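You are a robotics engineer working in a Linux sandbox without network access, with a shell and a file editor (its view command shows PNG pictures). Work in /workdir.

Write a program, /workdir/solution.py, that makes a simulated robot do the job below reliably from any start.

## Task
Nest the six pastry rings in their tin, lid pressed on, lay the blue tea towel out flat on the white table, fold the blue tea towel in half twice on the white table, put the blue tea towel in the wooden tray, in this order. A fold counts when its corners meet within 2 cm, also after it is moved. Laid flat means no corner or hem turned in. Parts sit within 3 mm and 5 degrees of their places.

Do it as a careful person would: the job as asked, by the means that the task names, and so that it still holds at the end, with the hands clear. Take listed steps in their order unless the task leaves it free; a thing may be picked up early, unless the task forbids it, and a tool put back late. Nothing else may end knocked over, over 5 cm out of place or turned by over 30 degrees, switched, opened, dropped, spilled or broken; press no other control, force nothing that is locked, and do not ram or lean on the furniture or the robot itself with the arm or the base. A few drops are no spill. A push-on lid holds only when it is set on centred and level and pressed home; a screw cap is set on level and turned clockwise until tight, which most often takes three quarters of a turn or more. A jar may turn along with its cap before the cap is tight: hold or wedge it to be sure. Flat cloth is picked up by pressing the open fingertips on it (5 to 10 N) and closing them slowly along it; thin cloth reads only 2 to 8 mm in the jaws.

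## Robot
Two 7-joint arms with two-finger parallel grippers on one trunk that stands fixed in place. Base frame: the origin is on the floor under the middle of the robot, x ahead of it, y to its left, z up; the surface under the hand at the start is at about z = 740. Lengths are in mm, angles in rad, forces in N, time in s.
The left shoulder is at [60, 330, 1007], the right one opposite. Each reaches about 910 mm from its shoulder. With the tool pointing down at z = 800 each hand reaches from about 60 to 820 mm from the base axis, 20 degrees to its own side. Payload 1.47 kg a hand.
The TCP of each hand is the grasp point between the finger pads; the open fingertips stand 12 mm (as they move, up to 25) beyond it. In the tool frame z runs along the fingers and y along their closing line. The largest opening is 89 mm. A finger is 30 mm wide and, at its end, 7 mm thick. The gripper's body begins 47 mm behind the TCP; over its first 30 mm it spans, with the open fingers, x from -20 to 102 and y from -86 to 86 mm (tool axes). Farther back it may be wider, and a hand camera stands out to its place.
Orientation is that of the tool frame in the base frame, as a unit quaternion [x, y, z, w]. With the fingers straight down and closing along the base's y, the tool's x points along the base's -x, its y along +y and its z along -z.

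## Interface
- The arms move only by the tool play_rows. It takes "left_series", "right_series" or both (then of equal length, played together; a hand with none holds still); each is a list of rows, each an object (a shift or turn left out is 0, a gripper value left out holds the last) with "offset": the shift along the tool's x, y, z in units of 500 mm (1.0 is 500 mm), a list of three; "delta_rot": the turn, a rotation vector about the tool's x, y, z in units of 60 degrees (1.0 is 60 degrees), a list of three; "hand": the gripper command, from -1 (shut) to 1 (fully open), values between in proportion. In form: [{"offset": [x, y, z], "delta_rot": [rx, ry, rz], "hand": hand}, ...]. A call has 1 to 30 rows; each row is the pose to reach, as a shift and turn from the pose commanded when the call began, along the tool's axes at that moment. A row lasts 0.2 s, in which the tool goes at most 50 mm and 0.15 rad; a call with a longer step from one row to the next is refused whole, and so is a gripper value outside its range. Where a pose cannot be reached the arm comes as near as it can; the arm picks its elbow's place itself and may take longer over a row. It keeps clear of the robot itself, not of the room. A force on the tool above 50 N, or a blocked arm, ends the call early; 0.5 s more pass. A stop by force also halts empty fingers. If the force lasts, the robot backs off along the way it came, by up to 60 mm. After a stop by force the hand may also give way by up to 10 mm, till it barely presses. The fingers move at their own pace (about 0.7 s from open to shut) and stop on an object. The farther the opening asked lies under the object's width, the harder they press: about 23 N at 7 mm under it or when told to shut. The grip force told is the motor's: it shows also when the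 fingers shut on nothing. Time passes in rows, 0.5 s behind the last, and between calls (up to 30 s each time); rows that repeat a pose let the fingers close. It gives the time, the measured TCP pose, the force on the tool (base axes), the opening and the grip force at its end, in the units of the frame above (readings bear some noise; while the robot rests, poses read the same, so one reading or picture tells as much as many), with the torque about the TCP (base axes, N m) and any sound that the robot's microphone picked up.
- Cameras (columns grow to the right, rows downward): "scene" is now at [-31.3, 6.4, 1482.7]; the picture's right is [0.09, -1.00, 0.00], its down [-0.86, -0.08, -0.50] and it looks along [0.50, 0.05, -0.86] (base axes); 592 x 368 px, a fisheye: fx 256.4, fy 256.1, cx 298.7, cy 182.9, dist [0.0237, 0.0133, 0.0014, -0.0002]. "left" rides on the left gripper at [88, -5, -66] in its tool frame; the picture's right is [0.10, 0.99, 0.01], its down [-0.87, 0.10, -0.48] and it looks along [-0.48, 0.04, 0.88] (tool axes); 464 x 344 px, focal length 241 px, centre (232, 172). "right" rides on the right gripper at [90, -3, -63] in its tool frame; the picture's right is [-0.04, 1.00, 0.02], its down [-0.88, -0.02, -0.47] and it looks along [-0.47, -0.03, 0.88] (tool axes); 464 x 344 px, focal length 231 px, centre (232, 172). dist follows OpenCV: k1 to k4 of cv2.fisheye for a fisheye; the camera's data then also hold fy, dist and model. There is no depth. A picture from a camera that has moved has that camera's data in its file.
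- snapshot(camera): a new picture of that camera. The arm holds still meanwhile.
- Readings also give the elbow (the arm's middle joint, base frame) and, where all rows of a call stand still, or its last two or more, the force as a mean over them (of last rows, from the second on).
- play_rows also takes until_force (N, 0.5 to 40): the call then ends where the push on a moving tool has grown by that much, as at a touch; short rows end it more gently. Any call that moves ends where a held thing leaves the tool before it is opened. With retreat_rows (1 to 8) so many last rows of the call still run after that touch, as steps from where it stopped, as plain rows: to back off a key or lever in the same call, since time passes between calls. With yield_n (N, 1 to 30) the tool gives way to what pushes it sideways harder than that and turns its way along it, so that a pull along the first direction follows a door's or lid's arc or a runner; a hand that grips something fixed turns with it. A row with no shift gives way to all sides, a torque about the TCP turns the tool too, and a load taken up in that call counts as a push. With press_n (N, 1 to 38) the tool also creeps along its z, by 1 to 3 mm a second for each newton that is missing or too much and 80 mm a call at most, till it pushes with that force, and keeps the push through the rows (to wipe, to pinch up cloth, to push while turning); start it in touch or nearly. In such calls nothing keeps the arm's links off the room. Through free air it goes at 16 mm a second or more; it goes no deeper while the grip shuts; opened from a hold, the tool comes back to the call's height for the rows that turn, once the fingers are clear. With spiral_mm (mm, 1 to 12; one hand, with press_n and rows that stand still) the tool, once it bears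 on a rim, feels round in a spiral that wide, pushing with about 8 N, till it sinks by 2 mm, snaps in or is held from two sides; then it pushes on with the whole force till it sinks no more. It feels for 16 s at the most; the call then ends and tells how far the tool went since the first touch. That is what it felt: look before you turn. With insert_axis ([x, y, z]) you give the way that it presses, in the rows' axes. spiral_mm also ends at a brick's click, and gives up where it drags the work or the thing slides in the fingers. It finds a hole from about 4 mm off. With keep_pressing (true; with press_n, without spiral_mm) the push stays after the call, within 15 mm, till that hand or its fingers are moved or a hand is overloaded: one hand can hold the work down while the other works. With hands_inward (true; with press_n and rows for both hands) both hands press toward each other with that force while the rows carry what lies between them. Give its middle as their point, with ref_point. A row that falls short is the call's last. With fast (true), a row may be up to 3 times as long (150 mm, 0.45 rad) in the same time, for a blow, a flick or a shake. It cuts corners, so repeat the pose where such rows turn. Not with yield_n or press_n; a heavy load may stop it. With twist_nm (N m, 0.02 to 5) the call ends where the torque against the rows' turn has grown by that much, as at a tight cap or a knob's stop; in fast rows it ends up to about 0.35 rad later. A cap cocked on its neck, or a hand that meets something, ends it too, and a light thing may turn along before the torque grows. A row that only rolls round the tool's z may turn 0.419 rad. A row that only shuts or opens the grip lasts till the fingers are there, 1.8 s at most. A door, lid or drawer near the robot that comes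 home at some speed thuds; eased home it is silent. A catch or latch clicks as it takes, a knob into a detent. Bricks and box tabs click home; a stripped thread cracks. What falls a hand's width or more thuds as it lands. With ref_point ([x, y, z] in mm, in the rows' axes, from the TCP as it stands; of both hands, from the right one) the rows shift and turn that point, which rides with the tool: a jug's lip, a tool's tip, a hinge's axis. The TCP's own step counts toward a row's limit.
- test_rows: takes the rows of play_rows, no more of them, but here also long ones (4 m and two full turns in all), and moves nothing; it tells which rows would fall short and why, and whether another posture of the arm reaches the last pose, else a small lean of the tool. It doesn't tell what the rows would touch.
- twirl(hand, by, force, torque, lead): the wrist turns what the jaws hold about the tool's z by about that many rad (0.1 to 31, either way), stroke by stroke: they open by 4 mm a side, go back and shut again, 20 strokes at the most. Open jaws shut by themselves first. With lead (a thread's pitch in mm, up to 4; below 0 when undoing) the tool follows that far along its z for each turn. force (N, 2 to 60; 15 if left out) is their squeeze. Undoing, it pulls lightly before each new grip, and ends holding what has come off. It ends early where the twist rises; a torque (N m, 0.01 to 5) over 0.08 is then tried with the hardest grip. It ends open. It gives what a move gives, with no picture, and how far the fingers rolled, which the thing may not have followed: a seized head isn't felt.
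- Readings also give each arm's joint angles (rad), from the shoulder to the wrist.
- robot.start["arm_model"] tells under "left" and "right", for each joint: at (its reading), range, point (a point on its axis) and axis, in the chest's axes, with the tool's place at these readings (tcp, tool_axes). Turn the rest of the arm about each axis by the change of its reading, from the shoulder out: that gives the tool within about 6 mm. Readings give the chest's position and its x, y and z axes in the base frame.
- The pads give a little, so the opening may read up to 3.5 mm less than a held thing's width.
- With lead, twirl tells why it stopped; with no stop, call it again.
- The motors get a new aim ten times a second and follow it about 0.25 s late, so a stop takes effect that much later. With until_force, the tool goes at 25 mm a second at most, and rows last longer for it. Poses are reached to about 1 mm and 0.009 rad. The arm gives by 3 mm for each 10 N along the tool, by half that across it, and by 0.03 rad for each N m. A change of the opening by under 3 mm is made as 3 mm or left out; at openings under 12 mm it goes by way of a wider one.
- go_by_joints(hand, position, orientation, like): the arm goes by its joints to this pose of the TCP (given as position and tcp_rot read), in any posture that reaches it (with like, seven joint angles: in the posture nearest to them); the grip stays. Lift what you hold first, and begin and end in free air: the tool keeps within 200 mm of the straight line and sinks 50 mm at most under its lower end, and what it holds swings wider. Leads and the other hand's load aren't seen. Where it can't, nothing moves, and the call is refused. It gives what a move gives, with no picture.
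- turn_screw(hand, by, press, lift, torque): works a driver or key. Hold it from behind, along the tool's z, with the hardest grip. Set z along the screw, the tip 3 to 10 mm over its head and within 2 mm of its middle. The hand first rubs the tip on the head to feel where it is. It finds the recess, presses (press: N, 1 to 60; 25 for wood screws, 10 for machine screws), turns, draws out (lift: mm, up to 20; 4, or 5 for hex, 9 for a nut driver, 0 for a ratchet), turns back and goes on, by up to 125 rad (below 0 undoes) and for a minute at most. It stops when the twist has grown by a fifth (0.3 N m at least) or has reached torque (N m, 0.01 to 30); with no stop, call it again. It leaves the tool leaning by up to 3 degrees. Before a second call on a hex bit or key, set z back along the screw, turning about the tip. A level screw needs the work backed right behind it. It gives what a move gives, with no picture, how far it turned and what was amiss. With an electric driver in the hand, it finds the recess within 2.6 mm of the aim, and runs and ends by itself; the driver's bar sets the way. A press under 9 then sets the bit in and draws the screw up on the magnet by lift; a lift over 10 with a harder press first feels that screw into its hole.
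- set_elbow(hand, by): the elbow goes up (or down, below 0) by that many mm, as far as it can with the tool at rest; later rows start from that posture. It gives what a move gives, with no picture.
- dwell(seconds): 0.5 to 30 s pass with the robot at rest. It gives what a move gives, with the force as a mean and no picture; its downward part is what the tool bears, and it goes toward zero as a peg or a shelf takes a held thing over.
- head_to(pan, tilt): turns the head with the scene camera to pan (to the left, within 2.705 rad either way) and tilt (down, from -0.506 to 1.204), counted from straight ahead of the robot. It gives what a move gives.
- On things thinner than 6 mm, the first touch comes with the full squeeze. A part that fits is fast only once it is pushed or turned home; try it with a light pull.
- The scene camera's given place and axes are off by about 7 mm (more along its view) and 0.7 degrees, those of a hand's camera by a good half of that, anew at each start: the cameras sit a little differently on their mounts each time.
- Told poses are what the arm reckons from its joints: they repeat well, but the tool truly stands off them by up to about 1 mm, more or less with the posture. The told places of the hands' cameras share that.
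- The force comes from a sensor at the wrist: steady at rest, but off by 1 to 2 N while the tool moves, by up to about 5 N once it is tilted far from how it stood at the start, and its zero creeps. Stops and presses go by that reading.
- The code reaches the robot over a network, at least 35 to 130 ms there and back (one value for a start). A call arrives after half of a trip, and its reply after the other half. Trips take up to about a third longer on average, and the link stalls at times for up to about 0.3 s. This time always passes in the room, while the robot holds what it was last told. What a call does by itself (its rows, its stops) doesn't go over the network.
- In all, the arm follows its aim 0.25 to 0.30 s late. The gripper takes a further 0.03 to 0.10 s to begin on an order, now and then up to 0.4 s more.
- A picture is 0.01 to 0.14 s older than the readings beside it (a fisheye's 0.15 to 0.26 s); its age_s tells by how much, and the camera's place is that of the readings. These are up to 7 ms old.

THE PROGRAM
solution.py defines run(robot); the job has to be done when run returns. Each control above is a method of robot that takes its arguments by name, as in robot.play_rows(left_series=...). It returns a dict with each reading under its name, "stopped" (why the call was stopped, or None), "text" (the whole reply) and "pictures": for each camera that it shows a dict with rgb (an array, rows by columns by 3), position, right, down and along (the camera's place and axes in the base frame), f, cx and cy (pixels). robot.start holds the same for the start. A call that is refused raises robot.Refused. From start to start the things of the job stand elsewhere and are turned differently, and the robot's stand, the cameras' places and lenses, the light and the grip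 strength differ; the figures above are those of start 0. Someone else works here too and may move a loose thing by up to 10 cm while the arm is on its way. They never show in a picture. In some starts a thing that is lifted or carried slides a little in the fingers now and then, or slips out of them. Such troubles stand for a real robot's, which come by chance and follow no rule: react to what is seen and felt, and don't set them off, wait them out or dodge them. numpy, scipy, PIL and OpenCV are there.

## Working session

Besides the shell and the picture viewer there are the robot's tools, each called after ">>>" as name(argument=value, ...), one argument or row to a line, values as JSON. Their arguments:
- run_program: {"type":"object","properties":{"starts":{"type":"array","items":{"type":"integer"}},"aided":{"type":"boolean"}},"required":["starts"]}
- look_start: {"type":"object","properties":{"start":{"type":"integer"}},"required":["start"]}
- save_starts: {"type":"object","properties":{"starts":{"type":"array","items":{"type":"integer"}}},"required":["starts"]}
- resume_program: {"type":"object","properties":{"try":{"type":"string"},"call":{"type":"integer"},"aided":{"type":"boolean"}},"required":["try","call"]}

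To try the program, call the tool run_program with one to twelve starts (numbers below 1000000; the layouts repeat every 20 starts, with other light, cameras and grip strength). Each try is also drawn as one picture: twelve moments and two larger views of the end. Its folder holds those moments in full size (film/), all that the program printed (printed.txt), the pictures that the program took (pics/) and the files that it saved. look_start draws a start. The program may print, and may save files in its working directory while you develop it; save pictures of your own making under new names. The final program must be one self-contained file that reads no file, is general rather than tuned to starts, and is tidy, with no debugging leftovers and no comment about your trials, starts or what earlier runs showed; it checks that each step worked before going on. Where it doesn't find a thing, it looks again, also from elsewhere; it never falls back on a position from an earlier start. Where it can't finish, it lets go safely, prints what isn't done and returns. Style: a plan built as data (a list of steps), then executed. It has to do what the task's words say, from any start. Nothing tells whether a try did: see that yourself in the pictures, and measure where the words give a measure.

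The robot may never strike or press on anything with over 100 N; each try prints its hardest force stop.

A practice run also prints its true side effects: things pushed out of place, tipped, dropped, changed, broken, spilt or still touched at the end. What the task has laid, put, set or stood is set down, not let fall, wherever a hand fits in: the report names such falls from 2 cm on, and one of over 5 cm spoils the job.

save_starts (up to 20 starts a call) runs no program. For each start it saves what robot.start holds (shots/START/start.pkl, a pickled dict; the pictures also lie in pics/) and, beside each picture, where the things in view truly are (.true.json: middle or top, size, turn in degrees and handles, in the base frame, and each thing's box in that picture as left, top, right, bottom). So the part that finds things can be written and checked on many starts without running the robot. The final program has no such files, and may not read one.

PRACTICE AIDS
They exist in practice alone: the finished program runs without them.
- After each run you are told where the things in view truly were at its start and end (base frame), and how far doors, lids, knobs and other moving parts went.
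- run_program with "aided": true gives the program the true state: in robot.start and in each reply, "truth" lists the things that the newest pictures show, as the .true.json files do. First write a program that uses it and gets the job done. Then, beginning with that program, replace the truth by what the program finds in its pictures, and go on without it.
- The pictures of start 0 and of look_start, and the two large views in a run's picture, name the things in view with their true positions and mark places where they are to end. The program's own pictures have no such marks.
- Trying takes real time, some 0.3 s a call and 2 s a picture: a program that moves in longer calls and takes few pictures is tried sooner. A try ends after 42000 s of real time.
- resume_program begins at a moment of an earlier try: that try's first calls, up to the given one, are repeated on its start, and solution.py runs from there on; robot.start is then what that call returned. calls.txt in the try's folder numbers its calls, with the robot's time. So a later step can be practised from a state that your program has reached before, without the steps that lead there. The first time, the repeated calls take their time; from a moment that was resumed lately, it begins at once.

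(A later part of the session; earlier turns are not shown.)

```bash
cd /workdir && cat src/70_hands.py src/72_towel.py
```

```text
# ---------------------------------------------------------------- handling the towel

HANG_DEPTH = 180.0
HANG = 485.0  # fingertips this far over the table hold the towel clear of it by a short edge
ELBOW_ROOM = 27.0  # what the fingers need around a corner
OVERHANG = 24.0  # how far the folded towel's loose ends are slid over the table's edge
SLIDE_SPAN = 270.0
CLASP_TILT = 0.75
EDGE_ROOM = 211.0  # a hand fits between the trunk and a table's edge that is this far ahead
FOLD_SKEW = 6.0  # of the flat towel's diagonals: it gives the outer layer its longer way round the second fold
ONE_PLEAT = 3.1  # shut jaws that read more than this hold several layers
EMPTY = 0.7  # shut jaws that read less than this hold no cloth
# By the number of folds: the depth and height from which the towel is looked at, its length along the lane and its width.
SHAPES = ((270, 260, TOWEL_LENGTH, TOWEL_WIDTH), (190, 170, TOWEL_LENGTH / 2, TOWEL_WIDTH),
          (160, 150, TOWEL_WIDTH / 2, TOWEL_LENGTH / 2))


def together(*stations):
    """Each hand's waypoints, from stations that give a pose for each hand."""
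    return {hand: [station[hand] for station in stations] for hand in stations[0]}


class Hands:
    """Pinches, carries and lets go of cloth."""

    def __init__(self, bench):
        self.bench, self.rig = bench, bench.rig
        self.holding = set()

    def spot(self, hand, xy, height, yaw=None, lean=(0.0, 0.0)):
        yaw = within_wrist(hand, xy, self.rig.aim[hand][3] if yaw is None else yaw)
        bend = 1 if self.rig.now[f"{hand}_joint angles"][5] > -0.15 else -1
        return reaching(hand, xy, self.bench.z + height, yaw, lean, bend)

    def tips(self, hand):
        return self.rig.position(hand) + fingertip(0) * self.rig.axes(hand)[:, 2]

    def across(self, hand, tip, turned=1.0):
        """The yaw at which the jaws close along a tip's middle line, nearest to so many right angles of outward turn."""
        yaws = yaw_choices(hand, tip.place, bearing(tip.inward) + np.pi / 2)
        return min(yaws, key=lambda yaw: abs(yaw - SIDE[hand] * turned * np.pi / 2))

    def span(self):
        return distance(self.tips("left"), self.tips("right"))

    def resting(self, hand, xy, yaw, opening, lean=(0.0, 0.0)):
        """The pose in which the lowest corner of the open fingertips is just over the table."""
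        tool = self.spot(hand, xy, 0, yaw, lean)
        dip = np.abs(tool_axes(tool)[2, :2]) @ [FINGER_WIDTH / 2, opening / 2]
        return tips_at(xy, self.bench.z + 3.5 + dip, yaw, tool[4:], opening)

    def pinch(self, shapes, opening):
        """Press the open fingertips on the cloth and close them; shapes give each hand's pose by opening."""
        rig = self.rig
        openings = np.r_[[opening] * 4, np.linspace(opening, 0, int(opening / 5.5) + 1)[1:], 0, 0]
        paths = {hand: [shape(width) for width in openings] for hand, shape in shapes.items()}
        self.carry({hand: [shifted(path[0], z=70), path[0]] for hand, path in paths.items()}, step=25, opening=opening)
        if not rig.move(paths, opening=openings, press_n=7):
            rig.grip(shapes, 0)
        if any(rig.opening(hand) > 18 for hand in shapes):
            rig.grip(shapes, opening)
            raise Stuck("the fingers closed on something other than the towel")
        self.holding |= set(shapes)
        self.carry({hand: shifted(path[-1], z=22) for hand, path in paths.items()})

    def scoop(self, tips, turned, opening, rise=0.0):
        """Pinch at tips: the inner finger pins the cloth, and the outer one sweeps the tip up to it."""
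        def shape(hand, width):
            tip, tilt = tips[hand], min(np.arcsin(min(rise / (width + FINGER_THICKNESS), 1.0)), 0.36)
            middle = tip.place + (opening - 6 - np.cos(tilt) * width / 2) * tip.inward
            tool = self.resting(hand, middle, self.across(hand, tip, turned), opening, tilt * tip.inward)
            return shifted(tool, z=np.sin(tilt) * (width - opening) / 2)

        self.pinch({hand: partial(shape, hand) for hand in tips}, opening)

    def gather(self, grips, opening, floor=0.0):
        """Pinch up a pleat between both fingers; grips give each hand's place and yaw."""
        tools = {hand: shifted(self.resting(hand, *grip, opening), z=floor) for hand, grip in grips.items()}
        self.pinch({hand: lambda _, tool=tool: tool for hand, tool in tools.items()}, opening)

    def clasp(self, hand, corner, side):
        """Take all layers by their faces at the overhanging left (1) or right (-1) corner; gives where the finger went in."""
        table = self.bench.table
        inward, yaw = -side * table.axes[1], table.yaw + SIDE[hand] * np.pi
        lowest = partial(tips_at, corner + 18 * inward, self.bench.z - 7, yaw, opening=OPEN)
        tilt = max(np.linspace(CLASP_TILT, 0.55, 9), key=lambda slant: min(arm_slack(hand, lowest(slant * inward)), 3))
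        places = {gap: table.place((-FINGER_WIDTH / 2 - gap, table.local(corner)[1])) for gap in range(3, 14, 2)}
        leans = [self.spot(hand, places[3] + ahead * inward, 38, yaw, tilt * inward)[4:] for ahead in (20, 65)]
        back = min(0, *np.dot(leans, table.axes[0])) * table.axes[0]

        def jaws(ahead, height, width=OPEN):
            middle = place + (ahead + np.cos(tilt) * width / 2) * inward - min(height, 0) * back
            return tips_at(middle, self.bench.z + height + np.sin(tilt) * width / 2, yaw, tilt * inward + back, width)

        for gap, place in places.items():
            low = gap - 40 + 25 * np.linalg.norm(back)
            self.carry({hand: [jaws(-15, 30), jaws(-15, 8)]}, step=20, opening=OPEN)
            past = self.rig.go(hand, jaws(-15, low), step=5, until_force=5)
            if past or not self.rig.now["stopped"]:
                break
        if not past:
            raise Stuck("the finger did not get past the table's edge")
        self.carry({hand: [jaws(18, low), jaws(24, -12), jaws(29, -2), jaws(36, 6)]}, step=7)
        widths = np.linspace(OPEN, 0, 9)[1:]
        self.holding.add(hand)
        self.carry({hand: [jaws(36, 6, width) for width in widths]}, opening=widths)
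        return place

    def carry(self, goals, step=30.0, **options):
        if not self.rig.move(goals, step=step, **options):
            raise Stuck(self.rig.now["stopped"] or "an arm did not get to its place")
        if any(self.rig.opening(hand) < EMPTY for hand in self.holding):
            raise Stuck("the towel is not in the grip")
        self.rig.raise_elbows(goals)

    def stretch(self, limit):
        """Draw the hands this far apart, or till the cloth between them is just taut; gives their distance."""
        rig = self.rig
        apart = unit((self.tips("left") - self.tips("right"))[:2])
        slack = (rig.force("right") - rig.force("left"))[:2] @ apart
        for _ in range(6):
            way = max(limit - self.span(), 2.0) / 2 * apart
            if rig.move({hand: shifted(rig.aim[hand], SIDE[hand] * way) for hand in HANDS}, step=3, until_force=1.3):
                break
            if (rig.force("right") - rig.force("left"))[:2] @ apart - slack > 1.0:
                self.carry({hand: shifted(rig.aim[hand], -3.5 * SIDE[hand] * apart) for hand in HANDS})
                break
        return self.span()

    def press(self, tips, floor=0.0, pull=0.0, turned=1.0):
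        """Stroke outward over tips with the shut fingers, press on them and draw them outward by `pull`."""
        def pads(inset, height=0.0):
            return {hand: shifted(self.resting(hand, tip.place + inset * tip.inward, self.across(hand, tip, turned), 0),
                                  z=floor + height) for hand, tip in tips.items()}

        self.carry(together(pads(48, 55), pads(48, 20)), step=25, opening=0)
        self.carry(together(pads(48, 6), pads(48, 6), pads(16, 6), pads(16, 3), pads(16, 0.5)), step=10)
        self.rig.move(together(*[pads(16)] * 7, *[pads(16 - pull)] * 3, pads(16 - pull / 2)), step=3, press_n=6)
        self.carry(pads(16 - pull / 2, 60))

    def slide(self, start, goal, ahead, hands=HANDS):
        """Press lightly on the towel, this far ahead of a frame's origin, and slide it to another frame."""
        across, turned, opening = (SLIDE_SPAN / 2, 1, 40) if len(hands) == 2 else (0, 2, 80)

        def pressing(frame, height=2.0):
            return {hand: shifted(self.resting(hand, frame.place((ahead, across * SIDE[hand])),
                                               frame.yaw + SIDE[hand] * turned * np.pi / 2, opening), z=height)
                    for hand in hands}

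        self.carry(together(pressing(start, 60), pressing(start, 5)), opening=opening)
        self.rig.move(together(*[pressing(start)] * 6, pressing(goal), pressing(goal)), step=10, press_n=4.5)
        self.rig.shift(hands, z=60)

    def release(self, hands, opening):
        self.rig.grip(hands, opening)
        self.holding -= set(hands)


class TowelWork:
    """Spreads the towel in the lane between the tin and the tray, folds it and puts it away."""

    def __init__(self, bench):
        self.bench, self.rig, self.hands = bench, bench.rig, Hands(bench)
        self.tried = []  # the tips at which the towel, as it lies, did not come up
        self.tray_home = None  # where the tray belongs, while it is elsewhere

    @cached_property
    def lane(self):
        """The frame of the free lane: from the front edge, along its middle."""
        table, (left, right) = self.bench.table, self.bench.lane_sides()
        return Frame(table.place((0, max((left + right) / 2, left - TOWEL_WIDTH / 2 - 55))), table.yaw)

    def abreast(self, depth, height, span, turns=(1, 1), lean=0.0, swing=0.0, tilts=(0.0, 0.0), across=0.0):
        """Both hands side by side over the lane.

        turns: each wrist's outward turn, in right angles. lean: the fingers point ahead by this much.
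        swing: the pair is turned about its middle. tilts: each hand's fingers point inward by this much.
        """
        line = Frame(self.lane.place((depth, across)), self.lane.yaw + swing)
        return {hand: self.hands.spot(hand, line.place((0, SIDE[hand] * span / 2)), height,
                                      line.yaw + SIDE[hand] * turned * np.pi / 2, (lean, -SIDE[hand] * inward) @ line.axes)
                for hand, turned, inward in zip(HANDS, turns, tilts)}

    # Looking

    def border(self, views, centre=None, half=380.0, cell=1.5, height=3.0):
        grid = Grid.around(self.lane.place((250, 0)) if centre is None else centre, half, cell)
        return outline(towel_mask(views, grid, self.bench.z + height, self.bench.table), grid)

    def look_down(self, hand, xy, height, yaw):
        """A picture of a place from a hand that stands this high."""
        self.hands.carry({hand: self.hands.spot(hand, xy + (45 - 0.3 * height) * heading(yaw), height, yaw)},
                         step=45, hold=1, opening=OPEN)
        return self.rig.look(hand)

    def survey(self, depth, height, across=0.0):
        """Pictures from both hands over the lane."""
        self.hands.carry(self.abreast(depth, height, 250, tilts=(0.35, 0.35), across=across), step=45, hold=1, opening=OPEN)
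        self.rig.relax(HANDS)
        return [self.rig.look(hand) for hand in HANDS]

    def sheet(self, folds, slack=14.0):
        """The towel's outline in the lane, which has to be that of so many folds, and the pictures that show it."""
        depth, height, length, width = SHAPES[folds]
        views = self.survey(depth, height)
        across = self.lane.local(self.border(views))[:, 1].mean()
        if abs(across) > 50:
            views = self.survey(depth, height, across)
        sheet = fit_sheet(self.border(views), self.lane.yaw)
        for near, far in ((0, 1), (3, 2)):
            side = sheet.corners[near] - sheet.corners[far]
            if folds and self.lane.local(sheet.corners[near])[0] < 5 and np.linalg.norm(side) > length - OVERHANG - 24:
                sheet.corners[near] = sheet.corners[far] + (length - 2) * unit(side)
        if not sheet.measures(length, width, slack) or self.bench.off_tray(sheet.corners).min() < 0:
            raise Stuck("the towel does not lie " + ("squarely folded" if folds else "flat"))
        return sheet, views

    # Finding a short edge

    def room(self, xy):
        """How far a place lies from the tin, the tray and the drop in front of the table."""
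        bench = self.bench
        return min(distance(xy, bench.tin.centre) - LID_RADIUS, bench.off_tray(xy), bench.table.local(xy)[0] + 15)

    def take_tip(self, hand, tip, turned):
        """Look at a tip from close by and pinch it; if it stays down, reach lower with the outer finger."""
        for rise in (0.0, 3.5):
            view = self.look_down(hand, tip.place, 125, self.hands.across(hand, tip, turned))
            border = self.border([view], tip.place, 130, 1.0)
            outward = border @ -tip.inward - 3 * np.maximum(np.linalg.norm(border - tip.place, axis=1) - 30, 0)
            close = tip_at(border, int(outward.argmax()))
            if distance(close.place, tip.place) > 55 or self.room(close.place) < ELBOW_ROOM - 7:
                raise Stuck("the towel's tip was no longer in its place")
            with suppress(Stuck):
                return self.hands.scoop({hand: close}, turned, 52, rise)
            self.hands.release([hand], 52)
        raise Stuck("the towel's tip did not come up")

    def take_any_tip(self, middle):
        """Pinch a tip, if possible an open corner of one layer, or else the towel's middle; gives the hand."""
        bench = self.bench
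        bench.park("left")
        views = [self.look_down("right", middle + (0, 10), 360, -np.pi / 2)]
        border = self.border(views, middle)

        def strain(tip, hand):
            return max(distance(tip.place, SHOULDER[hand]) - FULL_REACH, 0) - 0.02 * SIDE[hand] * self.lane.local(tip.place)[1]

        def merit(choice):
            tip = choice[0]
            misses = sum(distance(tip.place, place) < 40 for place in self.tried)
            return (1000 * corner_likeness(views, tip, bench.z + 3) - 0.4 * self.lane.local(tip.place)[0]
                    - strain(*choice) - 400 * misses)

        choices = [(tip, min(HANDS, key=partial(strain, tip))) for tip in find_tips(border) if self.room(tip.place) > ELBOW_ROOM]
        if not choices:
            self.hands.gather({"right": (border.mean(axis=0), -np.pi / 2)}, 60, floor=TRAY_FLOOR + 5)
            return "right"
        for spare in range(min(len(choices), 3))[::-1]:
            tip, hand = max(choices, key=merit)
            self.tried.append(tip.place)
            bench.park(OTHER[hand])
            self.take_tip(hand, tip, 0)
            if self.rig.opening(hand) < ONE_PLEAT or not spare:
                return hand
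            self.rig.shift([hand], z=-12)
            self.hands.release([hand], 52)
            self.rig.shift([hand], z=70)

    def take_lowest_corner(self, hand):
        """Draw the lowest corner of the hanging towel out over the table and pinch it; gives how far it hung."""
< truncated lines 272-363 >
... largest_patch(ndimage.grey_closing(dye, 7) > max(0.15, 0.3 * np.percentile(dye, 99)))
        return mask.sum(axis=0).mean() * plane.cell

    def untwist(self, keeper):
        """Turn the hand whose corner was not seen till the towel hangs wide; gives the hands' span and turns."""
        self.hands.carry(self.abreast(HANG_DEPTH, 220, 250, [0.5 if hand == keeper else 1 for hand in HANDS]))
        widths, span = {}, 265
        for turned in (0.7, 3):
            turns = tuple(turned if hand == keeper else 1.2 for hand in HANDS)
            span = self.hang(span - 30, 265, turns)
            if span < 225:
                raise Stuck("the hands do not have the towel by its corners")
            widths[span, turns] = self.hanging_width()
            if widths[span, turns] > TOWEL_WIDTH - 32:
                break
        span, turns = max(widths, key=widths.get)
        self.hands.carry(self.abreast(HANG_DEPTH, HANG, span, turns))
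        return span, turns

    def take_corners(self, depth, end):
        """Pinch both corners of the towel's far (1) or near (-1) end, sliding it clear first; False unless they lie open."""
        for needed in (ELBOW_ROOM, ELBOW_ROOM, ELBOW_ROOM - 5):
            border = self.border(self.survey(depth, 200))
            tips = {hand: farthest_tip(border, (end, SIDE[hand]) @ self.lane.axes) for hand in HANDS}
            left, right = (tips[hand].place for hand in HANDS)
            if abs(distance(left, right) - TOWEL_WIDTH + 12) > 24 or not all(tip.square for tip in tips.values()):
                break
            if min(self.room(left), self.room(right)) > needed:
                self.hands.scoop(tips, 1, 44)
                return True
            start = Frame((left + right) / 2, bearing(left - right) - np.pi / 2)
            if min(self.room(start.place((-40 * end, side * SLIDE_SPAN / 2))) for side in (1, -1)) < 20:
                break
            aside = np.clip(-self.lane.local(start.origin)[1], -40, 40)
            self.hands.slide(start, Frame(start.place((30, aside)), self.lane.yaw), -40 * end)
        return False

    def open_out(self, middle):
        """Get hold of a short edge and trail the other one flat over the table."""
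        span, turns = self.untwist(self.take_short_edge(middle))
        self.hands.carry(together(*[self.abreast(depth, height, span, turns) for depth, height in
                                    ((490, 475), (240, 360), (-30, 200), (130, 120), (130, 30))]))
        self.hands.release(HANDS, 50)
        self.hands.carry(self.abreast(130, 140, span, turns), step=45)

    # Laying out, folding and putting away

    def lay_flat(self):
        """Take the towel up by two open corners and draw it flat over the table's front edge."""
        hands = self.hands
        self.bench.park(*HANDS)
        border = self.border([self.rig.look("scene")], half=600, cell=3.0)
        nearly_flat = cv2.contourArea(border.astype(np.float32)) > 0.8 * TOWEL_LENGTH * TOWEL_WIDTH
        if not (nearly_flat and self.take_corners(120, -1)):
            self.open_out(border.mean(axis=0))
            if not self.take_corners(220, 1):
                raise Stuck("the towel's far corners do not lie open")
        span = self.hang(265, 300, (1, 1))
        hands.carry(together(*[self.abreast(depth, height, span, (turned, turned), lean) for depth, height, turned, lean in (
            (-45, HANG, 1, 0), (-45, 420, 1, 0), (60, 370, 1, 0), (240, 180, 1, 0), (410, 50, 1.3, 0), (480, 16, 1.5, 0.4))]))
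        hands.release(HANDS, 30)
        self.rig.shift(HANDS, z=35, opening=60)

    def draw_back(self):
        """Draw the flat towel back by its near end, which unrolls the tips that were pinched."""
        start = self.sheet(0, 30)[0].frame
        self.hands.slide(start, Frame(start.place((-24, 0)), start.yaw), 38 - TOWEL_LENGTH / 2)

    def square_up(self):
        """Press the corners flat by pairs, and draw out the shorter diagonal till the towel lies square."""
        for round_ in range(3):
            sheet, _ = self.sheet(0, 16)
            skew = distance(*sheet.corners[::2]) - distance(*sheet.corners[1::2]) - FOLD_SKEW
            short, long = ({"left": sheet.tip(index + 2), "right": sheet.tip(index)} for index in (int(skew > 0), int(skew <= 0)))
            if not round_:
                self.hands.press(long)
            elif abs(skew) < 5:
                return
            self.hands.press(short, pull=min(2 + 0.45 * abs(skew), 10))

    def spread(self):
        self.lay_flat()
        self.draw_back()
        self.square_up()

    def check_flat(self):
        if self.sheet(0)[0].blunt[1:3].max() > 13:
            raise Stuck("a corner of the towel is turned in")

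    def fold(self):
        """Lift the towel by the middles of its long edges and draw both halves over the front edge together."""
        hands, lane = self.hands, self.lane
        sheet, views = self.sheet(0)
        left, right = edge_middles(views, sheet.corners, self.bench.z + 3)
        crease = Frame((left + right) / 2, (2 * sheet.frame.yaw + bearing(left - right) - np.pi / 2) / 3)
        span, drop = distance(left, right) - 32, TOWEL_LENGTH / 2
        hands.gather({hand: (crease.place((ahead, SIDE[hand] * span / 2)), crease.yaw + SIDE[hand] * np.pi / 2)
                      for hand, ahead in zip(HANDS, (-1.5, 2))}, 46)
        held, end = partial(self.abreast, span=span - 3), drop - 14
        hands.carry({hand: shifted(self.rig.aim[hand], -2 * SIDE[hand] * crease.axes[1], drop - 20) for hand in HANDS})
        hands.carry(together(held(lane.local(crease.origin)[0], drop + 25), held(-45, drop + 25), held(-45, drop - 50),
                             held(40, drop - 75), held(115, 120), held(end - 55, 55, lean=-0.2),
                             held(end - 28, 25, lean=-0.5), held(end, 12, lean=-0.5)), step=25)
        hands.release(HANDS, 26)
        hands.carry(together(held(end + 22, 52, lean=-0.5), held(end, 130)))

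    def slide_to_edge(self, folds, across=-10):
        """Slide the folded towel till its loose ends overhang the table; gives its corners."""
        lane, length = self.lane, SHAPES[folds][2]
        for _ in range(4):
            sheet, _ = self.sheet(folds, 20)
            if np.abs(lane.local(sheet.corners[[0, 3]])[:, 0] + OVERHANG).max() < 9:
                return sheet.corners
            goal = Frame(lane.place((length / 2 - OVERHANG - 3, across)), lane.yaw)
            if folds == 1:
                self.hands.slide(sheet.frame, goal, -35)
            else:
                self.bench.park("left")
                self.hands.slide(sheet.frame, goal, -15, ["right"])
        raise Stuck("the towel did not slide to the table's edge")

    def lying_end(self):
        """The frame of the end that lies on the table below the hands: its origin is the right corner."""
        lane = self.lane
        border = self.border([self.rig.look(hand) for hand in HANDS], lane.place((100, 0)), 220, 1.0)
        depth, across = lane.local(border).T
        middle = np.abs(across) < 70
        end = middle & (depth < depth[middle].min(initial=200) + 50)
        if end.sum() < 50:
            raise Stuck("the towel's end did not come to lie on the table")
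        slope, offset = np.polyfit(across[end], depth[end], 1)
        edge = Frame(lane.place((offset, 0)), lane.yaw - slope)
        ahead, aside = edge.local(border).T
        side = (np.abs(ahead - 35) < 20) & (aside < 0)
        if not side.any():
            raise Stuck("the towel's end does not lie open")
        return Frame(edge.place((0, np.median(aside[side]))), edge.yaw)

    def fold_again(self):
        """Lift the folded towel by one side, trail the other side onto the table and lay the first back on it."""
        hands, lane = self.hands, self.lane
        corners = self.slide_to_edge(1)
        crease, loose = corners[2:]
        edge, width = Frame(loose, bearing(crease - loose)), distance(crease, loose)
        swings = np.linspace(-np.pi / 2, 0, 6)
        hands.carry(together(*[self.abreast(130, 150, 290, (2.5, 1), swing=swing) for swing in swings[[2, 0]]]), step=45)
        hands.carry({"left": hands.spot("left", crease, 100), "right": hands.spot("right", loose, 100)})
        beside = hands.clasp("right", loose, 1)
        hands.carry({"right": hands.spot("right", beside - 48 * lane.axes[1], 20, lean=-0.35 * lane.axes[1])})
        hands.scoop({"left": Tip(crease, unit((-1, -1) @ edge.axes), np.pi / 2)}, 1.5, 46, 1.5)
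        grips = {"left": np.array([27, width - 31]), "right": np.array([36, edge.local(beside)[0] - 3])}
        held = partial(self.abreast, span=grips["left"][1] - grips["right"][1] - 3, turns=(3, 1), tilts=(0.25, 0))
        hands.carry(together(held(130, 200, swing=swings[0]), *[held(130, 335, swing=swing) for swing in swings]), step=25)
        hands.carry(together(held(-45, 335), held(-45, 250), held(40, 225), held(325, 125)), step=25)
        end = Frame(lane.place((100, -(grips["left"][1] + grips["right"][1]) / 2)), lane.yaw)

        def over(ahead, height, lean, turns=(2.5, 1)):
            return {hand: hands.spot(hand, end.place(grips[hand] + (ahead + 3, 2.5)), height, end.yaw + SIDE[hand] * turned * np.pi / 2,
                                     slant @ end.axes) for hand, turned, slant in zip(HANDS, turns, ((lean / 4, -0.25), (lean, 0)))}

        for _ in range(2):
            hands.carry(over(100, 110, 0, (3, 1)), step=15, hold=1)
            end = self.lying_end()
        hands.carry(together(over(60, 85, 0.3), over(20, 50, 0.5)), step=15)
        self.rig.move(over(0, 20, 0.5), step=5, hold=1, until_force=10)
        hands.release(HANDS, 30)
        hands.carry(over(-25, 50, 0.5), opening=70)
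        hands.carry(over(20, 130, 0))
        hands.press({"right": Tip(end.origin, unit((1, 1) @ end.axes), np.pi / 2)}, floor=5)

    def slide_tray(self, *route):
        """Take the tray by the wall that faces the lane and slide it through these frames."""
        bench, hands, rig = self.bench, self.hands, self.rig

        def at_wall(tray, height=16):
            return hands.spot("right", tray.place((-30, (TRAY_SIZE[1] - TRAY_WALL) / 2 - 3)), height, tray.yaw - np.pi)

        bench.travel({"right": at_wall(bench.tray, 40)}, opening=46)
        if not rig.go("right", at_wall(bench.tray), step=5, until_force=5):
            raise Stuck("the fingers did not get over the tray's wall")
        rig.grip(["right"], 0)
        if rig.opening("right") > EMPTY:
            rig.go("right", *map(at_wall, route), step=20, hold=1)
        rig.grip(["right"], 30)
        rig.shift(["right"], z=60)
        bench.look_at_tray(route[-1])
        if distance(bench.tray.origin, route[-1].origin) > 25:
            raise Stuck("the tray did not slide along")
        bench.tray = route[-1]

    def tray_route(self):
        """The tray's way from beside the lane, behind the towel, till it lies across the lane."""
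        stations = [*np.linspace((350, -320, 0), (350, -130, np.pi / 2), 7), (295, -10, np.pi / 2)]
        return [Frame(self.lane.place((depth, across)), self.lane.yaw + turned) for depth, across, turned in stations]

    def put_away(self):
        """Draw the tray up, take the folded towel by both of its open corners and trail it in."""
        bench, hands, lane = self.bench, self.hands, self.lane
        aside = max(range(0, 131, 10), key=lambda by: min(bench.table.place((0, by - TOWEL_LENGTH / 4))[0], EDGE_ROOM))
        corners = self.slide_to_edge(2, lane.local(bench.table.origin)[1] + aside)
        bench.find_tray()
        self.tray_home = self.tray_home or bench.tray
        self.slide_tray(*self.tray_route())

        start = lane.local(corners[[0, 3]].mean(axis=0))
        goal = lane.local(bench.tray.place((0, TOWEL_WIDTH / 4 - 9)))

        def held(edge, ahead, height, span, tilt=0.5):
            return self.abreast(edge[0] + 5 + ahead, height, span, (2, 2), tilts=(tilt, tilt), across=edge[1])

        for height in (200, 100):
            hands.carry(held(start, 0.3 * height, height, 220, CLASP_TILT), step=45)
        for hand, corner in (("right", corners[0]), ("left", corners[3])):
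            hands.clasp(hand, corner, SIDE[hand])
            self.rig.shift([hand], -14 * SIDE[hand] * lane.axes[1], 4)
        span, rise = hands.span(), ((20, 45), (72, 100), (150, 150), (175, 170), (175, 220))
        hands.carry(together(*[held(start, *stage, span) for stage in rise]), step=20)
        hands.carry(together(*[held(goal, *stage, span) for stage in rise[::-1]]), step=20)
        hands.carry(held(goal, 0, 22, span + 4), step=10, hold=1)
        hands.release(HANDS, 30)
        hands.carry(held(goal, 0, 56, 200), opening=70)
        hands.carry(held(goal, 20, 110, 260))
        hands.press({hand: Tip(lane.place(goal + (0, SIDE[hand] * TOWEL_LENGTH / 4)), unit((1, -SIDE[hand]) @ lane.axes), np.pi / 2)
                     for hand in HANDS}, floor=TRAY_FLOOR + 5, turned=2.5)

    def check_put_away(self):
        bench = self.bench
        view = bench.find_tray()
        sheet = fit_sheet(self.border([view], bench.tray.origin, 260, height=TRAY_FLOOR + 5), bench.tray.yaw)
        if not sheet.measures(TOWEL_LENGTH / 2, TOWEL_WIDTH / 2, 24) or bench.off_tray(sheet.corners).max() > 10:
            raise Stuck("the towel does not lie folded in the tray")

    def return_tray(self):
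        if self.tray_home:
            self.bench.find_tray()
            route = [self.tray_home, *self.tray_route()]
            reached = np.argmin([distance(frame.origin, self.bench.tray.origin) for frame in route[1:]])
            self.slide_tray(*route[reached::-1])
            self.tray_home = None

    def check_tray_home(self):
        if self.tray_home:
            raise Stuck("the tray is not back in its place")
        self.check_put_away()

    def let_go(self):
        """Bring what the hands still hold of the towel down in the lane, put the tray back and clear the hands."""
        hands, rig = self.hands, self.rig

        def bring(depth, height):
            way = self.lane.place((depth, 0)) - np.mean([hands.tips(hand)[:2] for hand in hands.holding], axis=0)
            rig.move({hand: hands.spot(hand, hands.tips(hand)[:2] + way, height) for hand in hands.holding}, step=30)

        with suppress(Stuck):
            self.bench.park(*set(HANDS) - hands.holding)
        if any(hands.tips(hand)[2] > self.bench.z + 60 for hand in hands.holding):
            bring(150, 430)
            for hand in [hand for hand in hands.holding if rig.opening(hand) < EMPTY]:
                hands.release([hand], OPEN)
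                self.bench.park(hand)
            if hands.holding:
                bring(380, 65 if len(hands.holding) == 2 else 35)
        if hands.holding:
            hands.release(list(hands.holding), 50)
        self.return_tray()
        self.bench.park(*HANDS)
```

```bash
cd /workdir && sed -n 108,215p src/72_towel.py
```

```text
            self.rig.shift([hand], z=-12)
            self.hands.release([hand], 52)
            self.rig.shift([hand], z=70)

    def take_lowest_corner(self, hand):
        """Draw the lowest corner of the hanging towel out over the table and pinch it; gives how far it hung."""
        hands, lane, holder, side = self.hands, self.lane, OTHER[hand], SIDE[hand]

        def held(across, height):
            return hands.spot(holder, lane.place((140, side * across)), height, lane.yaw - 0.4 * side)

        aside, yaw = lane.place((140, side * 310)), lane.yaw + side * 1.5 * np.pi
        hands.carry({holder: [hands.spot(holder, hands.tips(holder), 130), held(60, 600)],
                     hand: [hands.spot(hand, lane.place((200, side * 350)), 240),
                            hands.spot(hand, aside, 240, yaw, 0.55 * heading(yaw))]})
        self.tried.clear()
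        hands.release([hand], OPEN)
        plane = Grid((-160, 200), (160, 550), 2.0)
        squares = blue_squares(hanging_dye(self.rig.look(hand), hands.tips(holder), lane.axes[0], plane), plane)
        length = plane.xy[squares, 1].max(initial=280) + 12
        hands.carry({holder: [held(140, length + 40), held(0, length - 40), held(-230, length - 215)]}, step=25)
        view = self.look_down(hand, lane.place((140, side * 90)), 250, yaw)
        tip = farthest_tip(self.border([view], lane.place((140, side * 60)), 250), side * lane.axes[1])
        if side * lane.local(tip.place)[1] < -30 or self.room(tip.place) < ELBOW_ROOM:
            raise Stuck("the towel's lowest corner did not come to lie in the open")
        self.take_tip(hand, tip, 2)
        return length

    def open_tips(self, view):
        """The tips that lie free in front of the hands."""
        return [tip for tip in find_tips(self.border([view]))
                if self.lane.local(tip.place)[0] < 260 and self.room(tip.place) > ELBOW_ROOM]

    def lay_loose_corners(self, length):
        """Spread the hands and trail the towel's loose corners onto the table behind them.

        The hand next to the uppermost corner keeps its hold and is given; the other one lets go.
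        """
        hands, lane = self.hands, self.lane

        def ridge(depth, height, span):
            return {hand: hands.spot(hand, lane.place((depth, SIDE[hand] * span / 2 - 15)), height) for hand in HANDS}

        hands.carry(ridge(90, 350, hands.span()))
        span = hands.stretch(min(length - 15, 480))
        hands.carry(together(ridge(20, 350, span), ridge(100, 270, span), ridge(350, 125, span)), step=25)
        tips = [lane.local(tip.place) for tip in self.open_tips(self.rig.look("scene"))]
        keeper = HANDS[int(min(tips, key=tuple)[1] < -15)] if tips else min(HANDS, key=self.rig.opening)
        self.lay_down(OTHER[keeper])
        return keeper

    def lay_down(self, hand):
        """Lay one hand's part of the towel down at the back, and raise the hand."""
        hands, place = self.hands, self.lane.place((330, 145 * SIDE[hand] - 15))
        hands.carry({hand: hands.spot(hand, place, 40)})
        hands.release([hand], 50)
        hands.carry({hand: hands.spot(hand, place, 180)}, step=45)

    def take_next_corner(self, hand):
        """Pinch the loose corner that shares a short edge with the other hand's; False if it does not show."""
        lane, held = self.lane, self.hands.tips(OTHER[hand])
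        view = self.look_down(hand, lane.place((160, -40 * SIDE[hand])), 250, lane.yaw + SIDE[hand] * np.pi)

        def misfit(tip):
            return abs(distance(at(tip.place, self.bench.z), held) - TOWEL_WIDTH + 70) + 50 * abs(tip.angle - np.pi / 2)

        tips = [tip for tip in self.open_tips(view) if misfit(tip) < 75]
        if tips:
            self.take_tip(hand, min(tips, key=misfit), 1)
        else:
            self.bench.park(hand)
        return bool(tips)

    def take_short_edge(self, middle):
        """Pass the towel from hand to hand till they have the corners of a short edge; gives the hand that had its first."""
        keeper = self.take_any_tip(middle)
        for _ in range(7):
            length = self.take_lowest_corner(OTHER[keeper])
            if length > TOWEL_LENGTH - 20:
                keeper = self.lay_loose_corners(length)
                if not self.take_next_corner(OTHER[keeper]):
                    continue
                if self.rig.opening(keeper) < ONE_PLEAT:
                    return keeper
            keeper = OTHER[keeper]
            self.hands.carry({keeper: self.hands.spot(keeper, self.lane.place((160, 70 * SIDE[keeper])), 110)})
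            self.lay_down(OTHER[keeper])
        raise Stuck("no short edge of the towel was found")

    def hang(self, span, limit, turns):
        """Raise the towel by two corners and draw them apart; gives the span at which to carry it."""
        self.hands.carry(self.abreast(HANG_DEPTH, HANG, span, turns))
        return self.hands.stretch(limit)

    def hanging_width(self):
        top, plane = at(self.lane.place((HANG_DEPTH, 0)), self.bench.z + HANG), Grid((-220, 90), (220, 240), 3.0)
        dye = ndimage.uniform_filter(hanging_dye(self.rig.look("scene"), top, self.lane.axes[1], plane), 5)
        mask = largest_patch(ndimage.grey_closing(dye, 7) > max(0.15, 0.3 * np.percentile(dye, 99)))
        return mask.sum(axis=0).mean() * plane.cell

    def untwist(self, keeper):
        """Turn the hand whose corner was not seen till the towel hangs wide; gives the hands' span and turns."""
        self.hands.carry(self.abreast(HANG_DEPTH, 220, 250, [0.5 if hand == keeper else 1 for hand in HANDS]))
        widths, span = {}, 265
        for turned in (0.7, 3):
            turns = tuple(turned if hand == keeper else 1.2 for hand in HANDS)
            span = self.hang(span - 30, 265, turns)
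            if span < 225:
```

```bash
cd /workdir && cat src/60_tin.py src/90_plan.py
```

```text
# ---------------------------------------------------------------- the rings and the lid

GRIP_DEPTH = 9.0
CARRY = 45.0  # a carried part's lower edge, over the table
AHEAD = 50.0  # the TCP stands this far beyond a part that its camera looks at
TIN_YAW = np.pi / 2
CENTRED = 1.6


class TinWork:
    """Nests the rings and closes the tin. The left hand does it; the right one hands over far parts."""

    def __init__(self, bench):
        self.bench, self.rig = bench, bench.rig
        self.tin = None
        self.handled = None  # the part that was last picked up
        self.hollow = np.zeros(2)  # the innermost ring's centre, from the tin's

    def grip_yaw(self, hand, part):
        """The yaw at which the fingers, and the camera's view, are freest of the part's neighbours."""
        half = grip_radius(part.radius)
        fingers = [(x, side * (half + y)) for x in (-15, 0, 15) for y in (2, 10, 22) for side in (1, -1)]
        yaws = np.array(yaw_choices(hand, part.centre, self.rig.aim[hand][3], np.pi / 12))
        room = self.bench.room([Frame(part.centre, yaw).place(fingers + [(-half - 30, 0)]) for yaw in yaws], part)
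        room = np.minimum(room, 12)
        return yaws[np.argmax(room.min(axis=1) + room.mean(axis=1) - np.abs(yaws - self.rig.aim[hand][3]))]

    def inspect(self, part):
        """Look at a part from close by: the part as it is now, and the hand that stands over it."""
        bench = self.bench
        for _ in range(3):
            hand = hand_for(part)
            yaw = TIN_YAW if part.radius == TIN_RADIUS else self.grip_yaw(hand, part)
            bench.park(OTHER[hand])
            bench.travel({hand: reaching(hand, part.centre + 0.7 * AHEAD * heading(yaw), bench.z + 90, yaw)}, opening=OPEN)
            expected = part
            seen = spot_parts(self.rig.look(hand), Grid.around(expected.centre, 150, 0.7), bench.z)
            part = min(seen, key=lambda other: distance(other.centre, expected.centre), default=None)
            bench.parts = distinct(seen + [old for old in bench.parts if distance(old.centre, expected.centre) > 55])
            if part is None or distance(part.centre, expected.centre) > 40:
                break
            if distance(part.centre, expected.centre) < 8 and part.radius == expected.radius and part in bench.parts:
                return part, hand
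        return None, None

    def locate(self, radius):
        """The part with this radius, and the hand over it; the table is searched again if it has gone."""
        bench = self.bench
        for depths in (None, *SWEEPS):
            if depths:
                bench.park(*HANDS)
                views = bench.sweep(depths)
                bench.note(views)
                if self.handled and all(part.radius != radius or part.score < 0.8 for part in bench.parts):
                    if self.handled.radius == radius != LID_RADIUS:
                        self.stand_up(self.handled, views["left"] + views["right"])
                    elif (self.handled.radius, radius) == (LID_RADIUS, TIN_RADIUS):
                        self.uncover(self.handled)
            tried = []
            for _ in range(4):
                likely = [part for part in bench.parts if abs(part.radius - radius) < 5
                          and (part.radius == LID_RADIUS) == (radius == LID_RADIUS)
                          and all(distance(part.centre, place) > 15 for place in tried)]
                if likely:
                    best = max(likely, key=lambda part: part.score - 0.15 * abs(part.radius - radius))
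                    tried.append(best.centre)
                    part, hand = self.inspect(best)
                    if part and part.radius == radius:
                        return part, hand
        raise Stuck("a part was not found")

    def holding(self, hand, radius):
        return -4.5 < self.rig.opening(hand) - 2 * grip_radius(radius) < 2.5

    def grip_pose(self, radius, xy, lift, yaw):
        """The pose that holds a part with its lower edge this far over the table."""
        tips = LID_HEIGHT + 4 if radius == LID_RADIUS else RING_HEIGHT - GRIP_DEPTH
        return tips_at(xy, self.bench.z + lift + tips, yaw, opening=2 * grip_radius(radius))

    def pick(self, hand, part, grip, gap=13.0):
        rig, width, self.handled = self.rig, 2 * grip_radius(part.radius), part
        rig.go(hand, shifted(grip, z=60), shifted(grip, z=GRIP_DEPTH + 16), step=25, opening=width + gap)
        if not rig.go(hand, grip, step=5, until_force=6):
            raise Stuck("the fingers met something beside a part")
        rig.grip([hand], width - 8)
        if not self.holding(hand, part.radius):
            rig.grip([hand], width + 13)
        rig.go(hand, shifted(grip, z=CARRY), step=20)
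        if not self.holding(hand, part.radius):
            raise Stuck("a part was not in the grip")

    def carry(self, hand, part, xy, yaw):
        """Carry a part low over the table, round the cloths and away from the edge."""
        bench, start, goal = self.bench, self.rig.aim[hand], self.grip_pose(part.radius, xy, CARRY, yaw)
        bends = Grid.around((start + goal) / 2, 180, 30).xy.reshape(-1, 2)
        ways = np.concatenate([np.linspace(start[:2], bends, 15), np.linspace(bends, goal[:2], 15)])
        gaps = bench.grid.sample(ndimage.distance_transform_edt(~bench.cloth) * bench.grid.cell, ways)
        crowded = np.maximum(part.radius + 25 - np.minimum(gaps, bench.table.local(ways)[..., 0]), 0).sum(axis=0)
        bend = (start + goal) / 2
        bend[:2] = bends[np.argmin(crowded + np.linalg.norm(np.diff(ways, axis=0), axis=-1).sum(axis=0))]
        arrived = self.rig.go(hand, bend, goal, step=30, hold=1)
        part.centre = self.rig.position(hand)[:2]
        if not (arrived and self.holding(hand, part.radius)):
            raise Stuck("a part did not arrive in the grip")

    def set_down(self, hand, part):
        self.carry(hand, part, self.bench.bare_spot(part.centre), SIDE[hand] * np.pi / 2)
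        self.land(hand, part)

    def land(self, hand, part):
        self.rig.shift([hand], z=-CARRY - 1, step=4, until_force=3)
        self.rig.grip([hand], 2 * grip_radius(part.radius) + 13)
        self.rig.shift([hand], z=60)

    def stand_up(self, ring, views):
        """If a ring lies on its side near where it was lost, take it with leaning fingers and swing it upright."""
        bench = self.bench
        for half, cell in ((160, 2.5), (8, 1.0)):
            places = Grid.around(ring.centre, half, cell).xy.reshape(-1, 2)
            free = (bench.room(places) > ring.radius - 5) & (bench.table.local(places)[:, 0] > 5)
            ring, axis = find_toppled(views, places[free], bench.z, ring.radius)
        if ring.score < 0.22:
            return
        hand, width = hand_for(ring), 2 * ring.radius
        yaw = min(yaw_choices(hand, ring.centre, axis),
                  key=lambda yaw: abs(distance(ring.centre - 100 * heading(yaw), SHOULDER[hand]) - 430))
        grip = tips_at(ring.centre - 2 * heading(yaw), bench.z + max(ring.radius - 8, 8), yaw, 0.38 * heading(yaw), width)
        bench.park(OTHER[hand])
        bench.travel({hand: shifted(grip, z=70)}, opening=OPEN)
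        self.pick(hand, ring, grip, 24)
        ring.centre, yaw = bench.bare_spot(ring.centre), SIDE[hand] * np.pi / 2
        bench.travel({hand: tips_at(ring.centre, bench.z + CARRY + 13, yaw, -heading(yaw), width)}, step=25)
        self.land(hand, ring)
        bench.parts.append(ring)

    def uncover(self, lid):
        """If the lid lies loose on the tin near where it was lost, put it back on the table."""
        bench = self.bench
        bench.park("right")
        for _ in range(3):
            bench.travel({"left": reaching("left", lid.centre + 15 * heading(TIN_YAW), bench.z + 125, TIN_YAW)}, opening=OPEN)
            lid = find_lid(self.rig.look("left"), Grid.around(lid.centre, 150, 0.7), bench.z + LID_SEAT + 3)
        if lid.score > 0.6:
            bench.parts = [lid, Part(lid.centre, TIN_RADIUS, lid.score)]
            self.pick("left", lid, self.grip_pose(LID_RADIUS, lid.centre, TIN_HEIGHT, TIN_YAW), 24)
            self.set_down("left", lid)

    def fetch(self, radius):
        """Bring a part over the tin in the left hand."""
        self.tin = self.tin or self.locate(TIN_RADIUS)[0]
        part, hand = self.locate(radius)
        self.pick(hand, part, self.grip_pose(radius, part.centre, 0, self.rig.aim[hand][3]))
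        if hand == "right":
            self.set_down(hand, part)
            return self.fetch(radius)
        self.carry(hand, part, self.tin.centre + AHEAD * heading(TIN_YAW), TIN_YAW)
        centre, score = trace_tin(self.rig.look(hand), self.tin.centre, self.bench.z, 4.0)
        if score < 0.37:
            self.set_down(hand, part)
            raise Stuck("the tin was no longer in its place")
        self.tin.centre = centre
        return part

    def lower_into_tin(self, part, entry, seat, lift, slack):
        """Let a part in at one place and down to another; if it jams, put it back on the table."""
        rig = self.rig
        over, inside, down = (self.grip_pose(part.radius, xy, height, TIN_YAW) for xy, height in
                              ((entry, TIN_HEIGHT + 5), (entry, max(lift, RING_HEIGHT - 2)), (seat, lift)))
        rig.go("left", shifted(over, z=3), step=25)
        rig.follow("left", 0.0)
        rig.go("left", over, inside, down, step=3, until_force=4)
        if not self.holding("left", part.radius):
            raise Stuck("a part left the grip over the tin")
        if rig.position("left")[2] > down[2] + slack:
            rig.go("left", shifted(over, z=3), step=20)
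            self.set_down("left", part)
            raise Stuck("a part did not go into its place")
        self.bench.parts.remove(part)

    def look_at_tin(self):
        place = self.tin.centre + AHEAD * heading(TIN_YAW)
        self.rig.go("left", shifted(self.rig.aim["left"], z=20), pose(place, self.bench.z + 95, TIN_YAW), step=30, hold=1)
        return self.rig.look("left")

    def measure_nested(self, radius):
        """Whether this ring is the innermost one on the tin's floor; notes where it stands."""
        view = self.look_at_tin()
        self.tin.centre, _ = trace_tin(view, self.tin.centre, self.bench.z, 5.0)
        traces = {size: trace_nested(view, self.tin.centre, size, self.bench.z + TIN_FLOOR)
                  for size in RING_RADII if 0 <= size - radius < 5}
        centre, score = traces[radius]
        nested = score >= max(0.17, *(other for _, other in traces.values()))
        if nested:
            self.hollow = centre - self.tin.centre
        return nested

    def centre_ring(self, radius, overshoot):
        """Dip a corner of the shut fingers into the innermost ring and push it to the middle."""
        tilt, depth, ahead = 0.75, 3.0, heading(TIN_YAW)
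        section = Frame(np.zeros(2), TIN_YAW).place(rectangle((2 * depth, 2 * FINGER_THICKNESS)))
        push = -unit(self.hollow)
        reach = overshoot + min(np.sqrt((corner @ push) ** 2 + (radius - WALL) ** 2 - corner @ corner) - corner @ push
                                for corner in section)

        def corner_at(offset, z):
            middle = self.tin.centre + offset + FINGER_WIDTH / 2 * np.cos(tilt) * -ahead
            top = self.bench.z + TIN_FLOOR + RING_HEIGHT
            return tips_at(middle, top + z + FINGER_WIDTH / 2 * np.sin(tilt), TIN_YAW, -tilt * ahead)

        self.rig.go("left", corner_at(self.hollow, 25), corner_at(self.hollow, 8), opening=0)
        self.rig.follow("left", 0.0)
        self.rig.go("left", corner_at(self.hollow, -depth), corner_at(reach * push, -depth), step=2, until_force=4)
        self.rig.go("left", corner_at((reach - 1) * push, 25), step=15)

    def nest(self, radius):
        if self.tin is None:
            self.tin, _ = self.locate(TIN_RADIUS)
            nested = self.measure_nested(radius)
        else:
            nested = False
        if not nested:
            ring = self.fetch(radius)
            entry = self.tin.centre + self.hollow
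            seat = entry - self.hollow * min(1.0, 1.0 / (np.linalg.norm(self.hollow) + 1e-9))
            fits = np.hypot(radius + 6 + FINGER_THICKNESS, FINGER_WIDTH / 2) < TIN_RADIUS - WALL
            tips = 1.0 + (TIN_FLOOR + RING_HEIGHT if fits else TIN_HEIGHT)
            self.lower_into_tin(ring, entry, seat, tips + GRIP_DEPTH - RING_HEIGHT, 8.0)
            self.rig.grip(["left"], 2 * radius + 5)
        for overshoot in (0.6, 1.1, 1.6, 1.0):
            if not self.measure_nested(radius):
                raise Stuck("the ring does not stand in the tin")
            if np.linalg.norm(self.hollow) < CENTRED:
                return
            self.centre_ring(radius, overshoot)
        raise Stuck("the ring stays off centre")

    def close(self):
        if self.tin is None:
            self.nest(RING_RADII[-1])
        rig, lid = self.rig, self.fetch(LID_RADIUS)
        self.lower_into_tin(lid, self.tin.centre, self.tin.centre, LID_SEAT, 4.0)
        for force in (14, 22, 30, 38, 38):
            rig.shift(["left"], hold=7, press_n=force)
            if "snap" in rig.now["text"]:
                break
        else:
            rig.shift(["left"], z=20, step=10)
            self.bench.parts.append(lid)
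            self.set_down("left", lid)
            raise Stuck("the lid did not snap on")
        self.clear_lane()
        rig.grip(["left"], 45)
        rig.shift(["left"], z=60)

    def clear_lane(self):
        """Slide the closed tin a little aside if it leaves the towel too narrow a lane."""
        bench = self.bench
        bench.tin = self.tin
        lacking = min(TOWEL_WIDTH + 50 - np.subtract(*bench.lane_sides()), 36)
        if lacking > 5:
            self.tin.centre = self.tin.centre + lacking * bench.table.axes[1]
            self.rig.go("left", self.grip_pose(LID_RADIUS, self.tin.centre, LID_SEAT, TIN_YAW), step=3)

    def let_go(self):
        """Set down what a hand still holds, and forget where the tin stood."""
        self.tin = None
        for hand in HANDS:
            if self.rig.now[f"{hand}_grasp_force"] > 5 and self.rig.opening(hand) > 10:
                self.rig.shift([hand], z=40)
                self.set_down(hand, Part(self.rig.position(hand)[:2], self.rig.opening(hand) / 2, 0.0))


def hand_for(part):
    near = distance(part.centre, SHOULDER["left"]) < EASY_REACH or part.centre[1] > 0
    return "left" if near or part.radius == TIN_RADIUS else "right"


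def grip_radius(radius):
    return KNOB_RADIUS if radius == LID_RADIUS else radius


# ---------------------------------------------------------------- the plan


@dataclass
class Step:
    """A step of the job. Its functions raise Stuck where they fail.

    check: looks whether the step's result holds; the steps without one test theirs as they go.
    """
    name: str
    work: Callable
    let_go: Callable
    tries: int
    check: Optional[Callable] = None


def make_plan(bench):
    tin, towel, park = TinWork(bench), TowelWork(bench), partial(bench.park, *HANDS)
    return [
        Step("look over the table", bench.explore, park, 3),
        *[Step(f"nest the {name} ring", partial(tin.nest, radius), tin.let_go, 7)
          for name, radius in zip(RING_NAMES, RING_RADII)],
        Step("press the lid on", tin.close, tin.let_go, 7),
        Step("lay the towel out flat", towel.spread, towel.let_go, 10, towel.check_flat),
        Step("fold the towel in half", towel.fold, towel.let_go, 5, partial(towel.sheet, 1)),
        Step("fold the towel in half again", towel.fold_again, towel.let_go, 5, partial(towel.sheet, 2)),
        Step("put the towel in the tray", towel.put_away, towel.let_go, 4, towel.check_put_away),
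        Step("slide the tray back to its place", towel.return_tray, park, 4, towel.check_tray_home),
        Step("clear the hands", park, park, 2),
    ]


def succeeds(step, action):
    try:
        if action:
            action()
    except Stuck as trouble:
        print(f"{step.name}: {trouble}")
        return False
    return True


def run(robot):
    """Work through the plan; after a failure, go on behind the last step whose result holds."""
    plan, done = make_plan(Bench(robot)), 0
    while done < len(plan):
        step = plan[done]
        done += 1
        if succeeds(step, step.work) and succeeds(step, step.check):
            continue
        succeeds(step, step.let_go)
        step.tries -= 1
        if not step.check:
            done -= 1
        while done and not succeeds(plan[done - 1], plan[done - 1].check):
            done -= 1
        if step.tries <= 0 and step in plan[done:]:
            print("Not done:", "; ".join(step.name for step in plan[done:-1]))
            return
    print("Done.")
```

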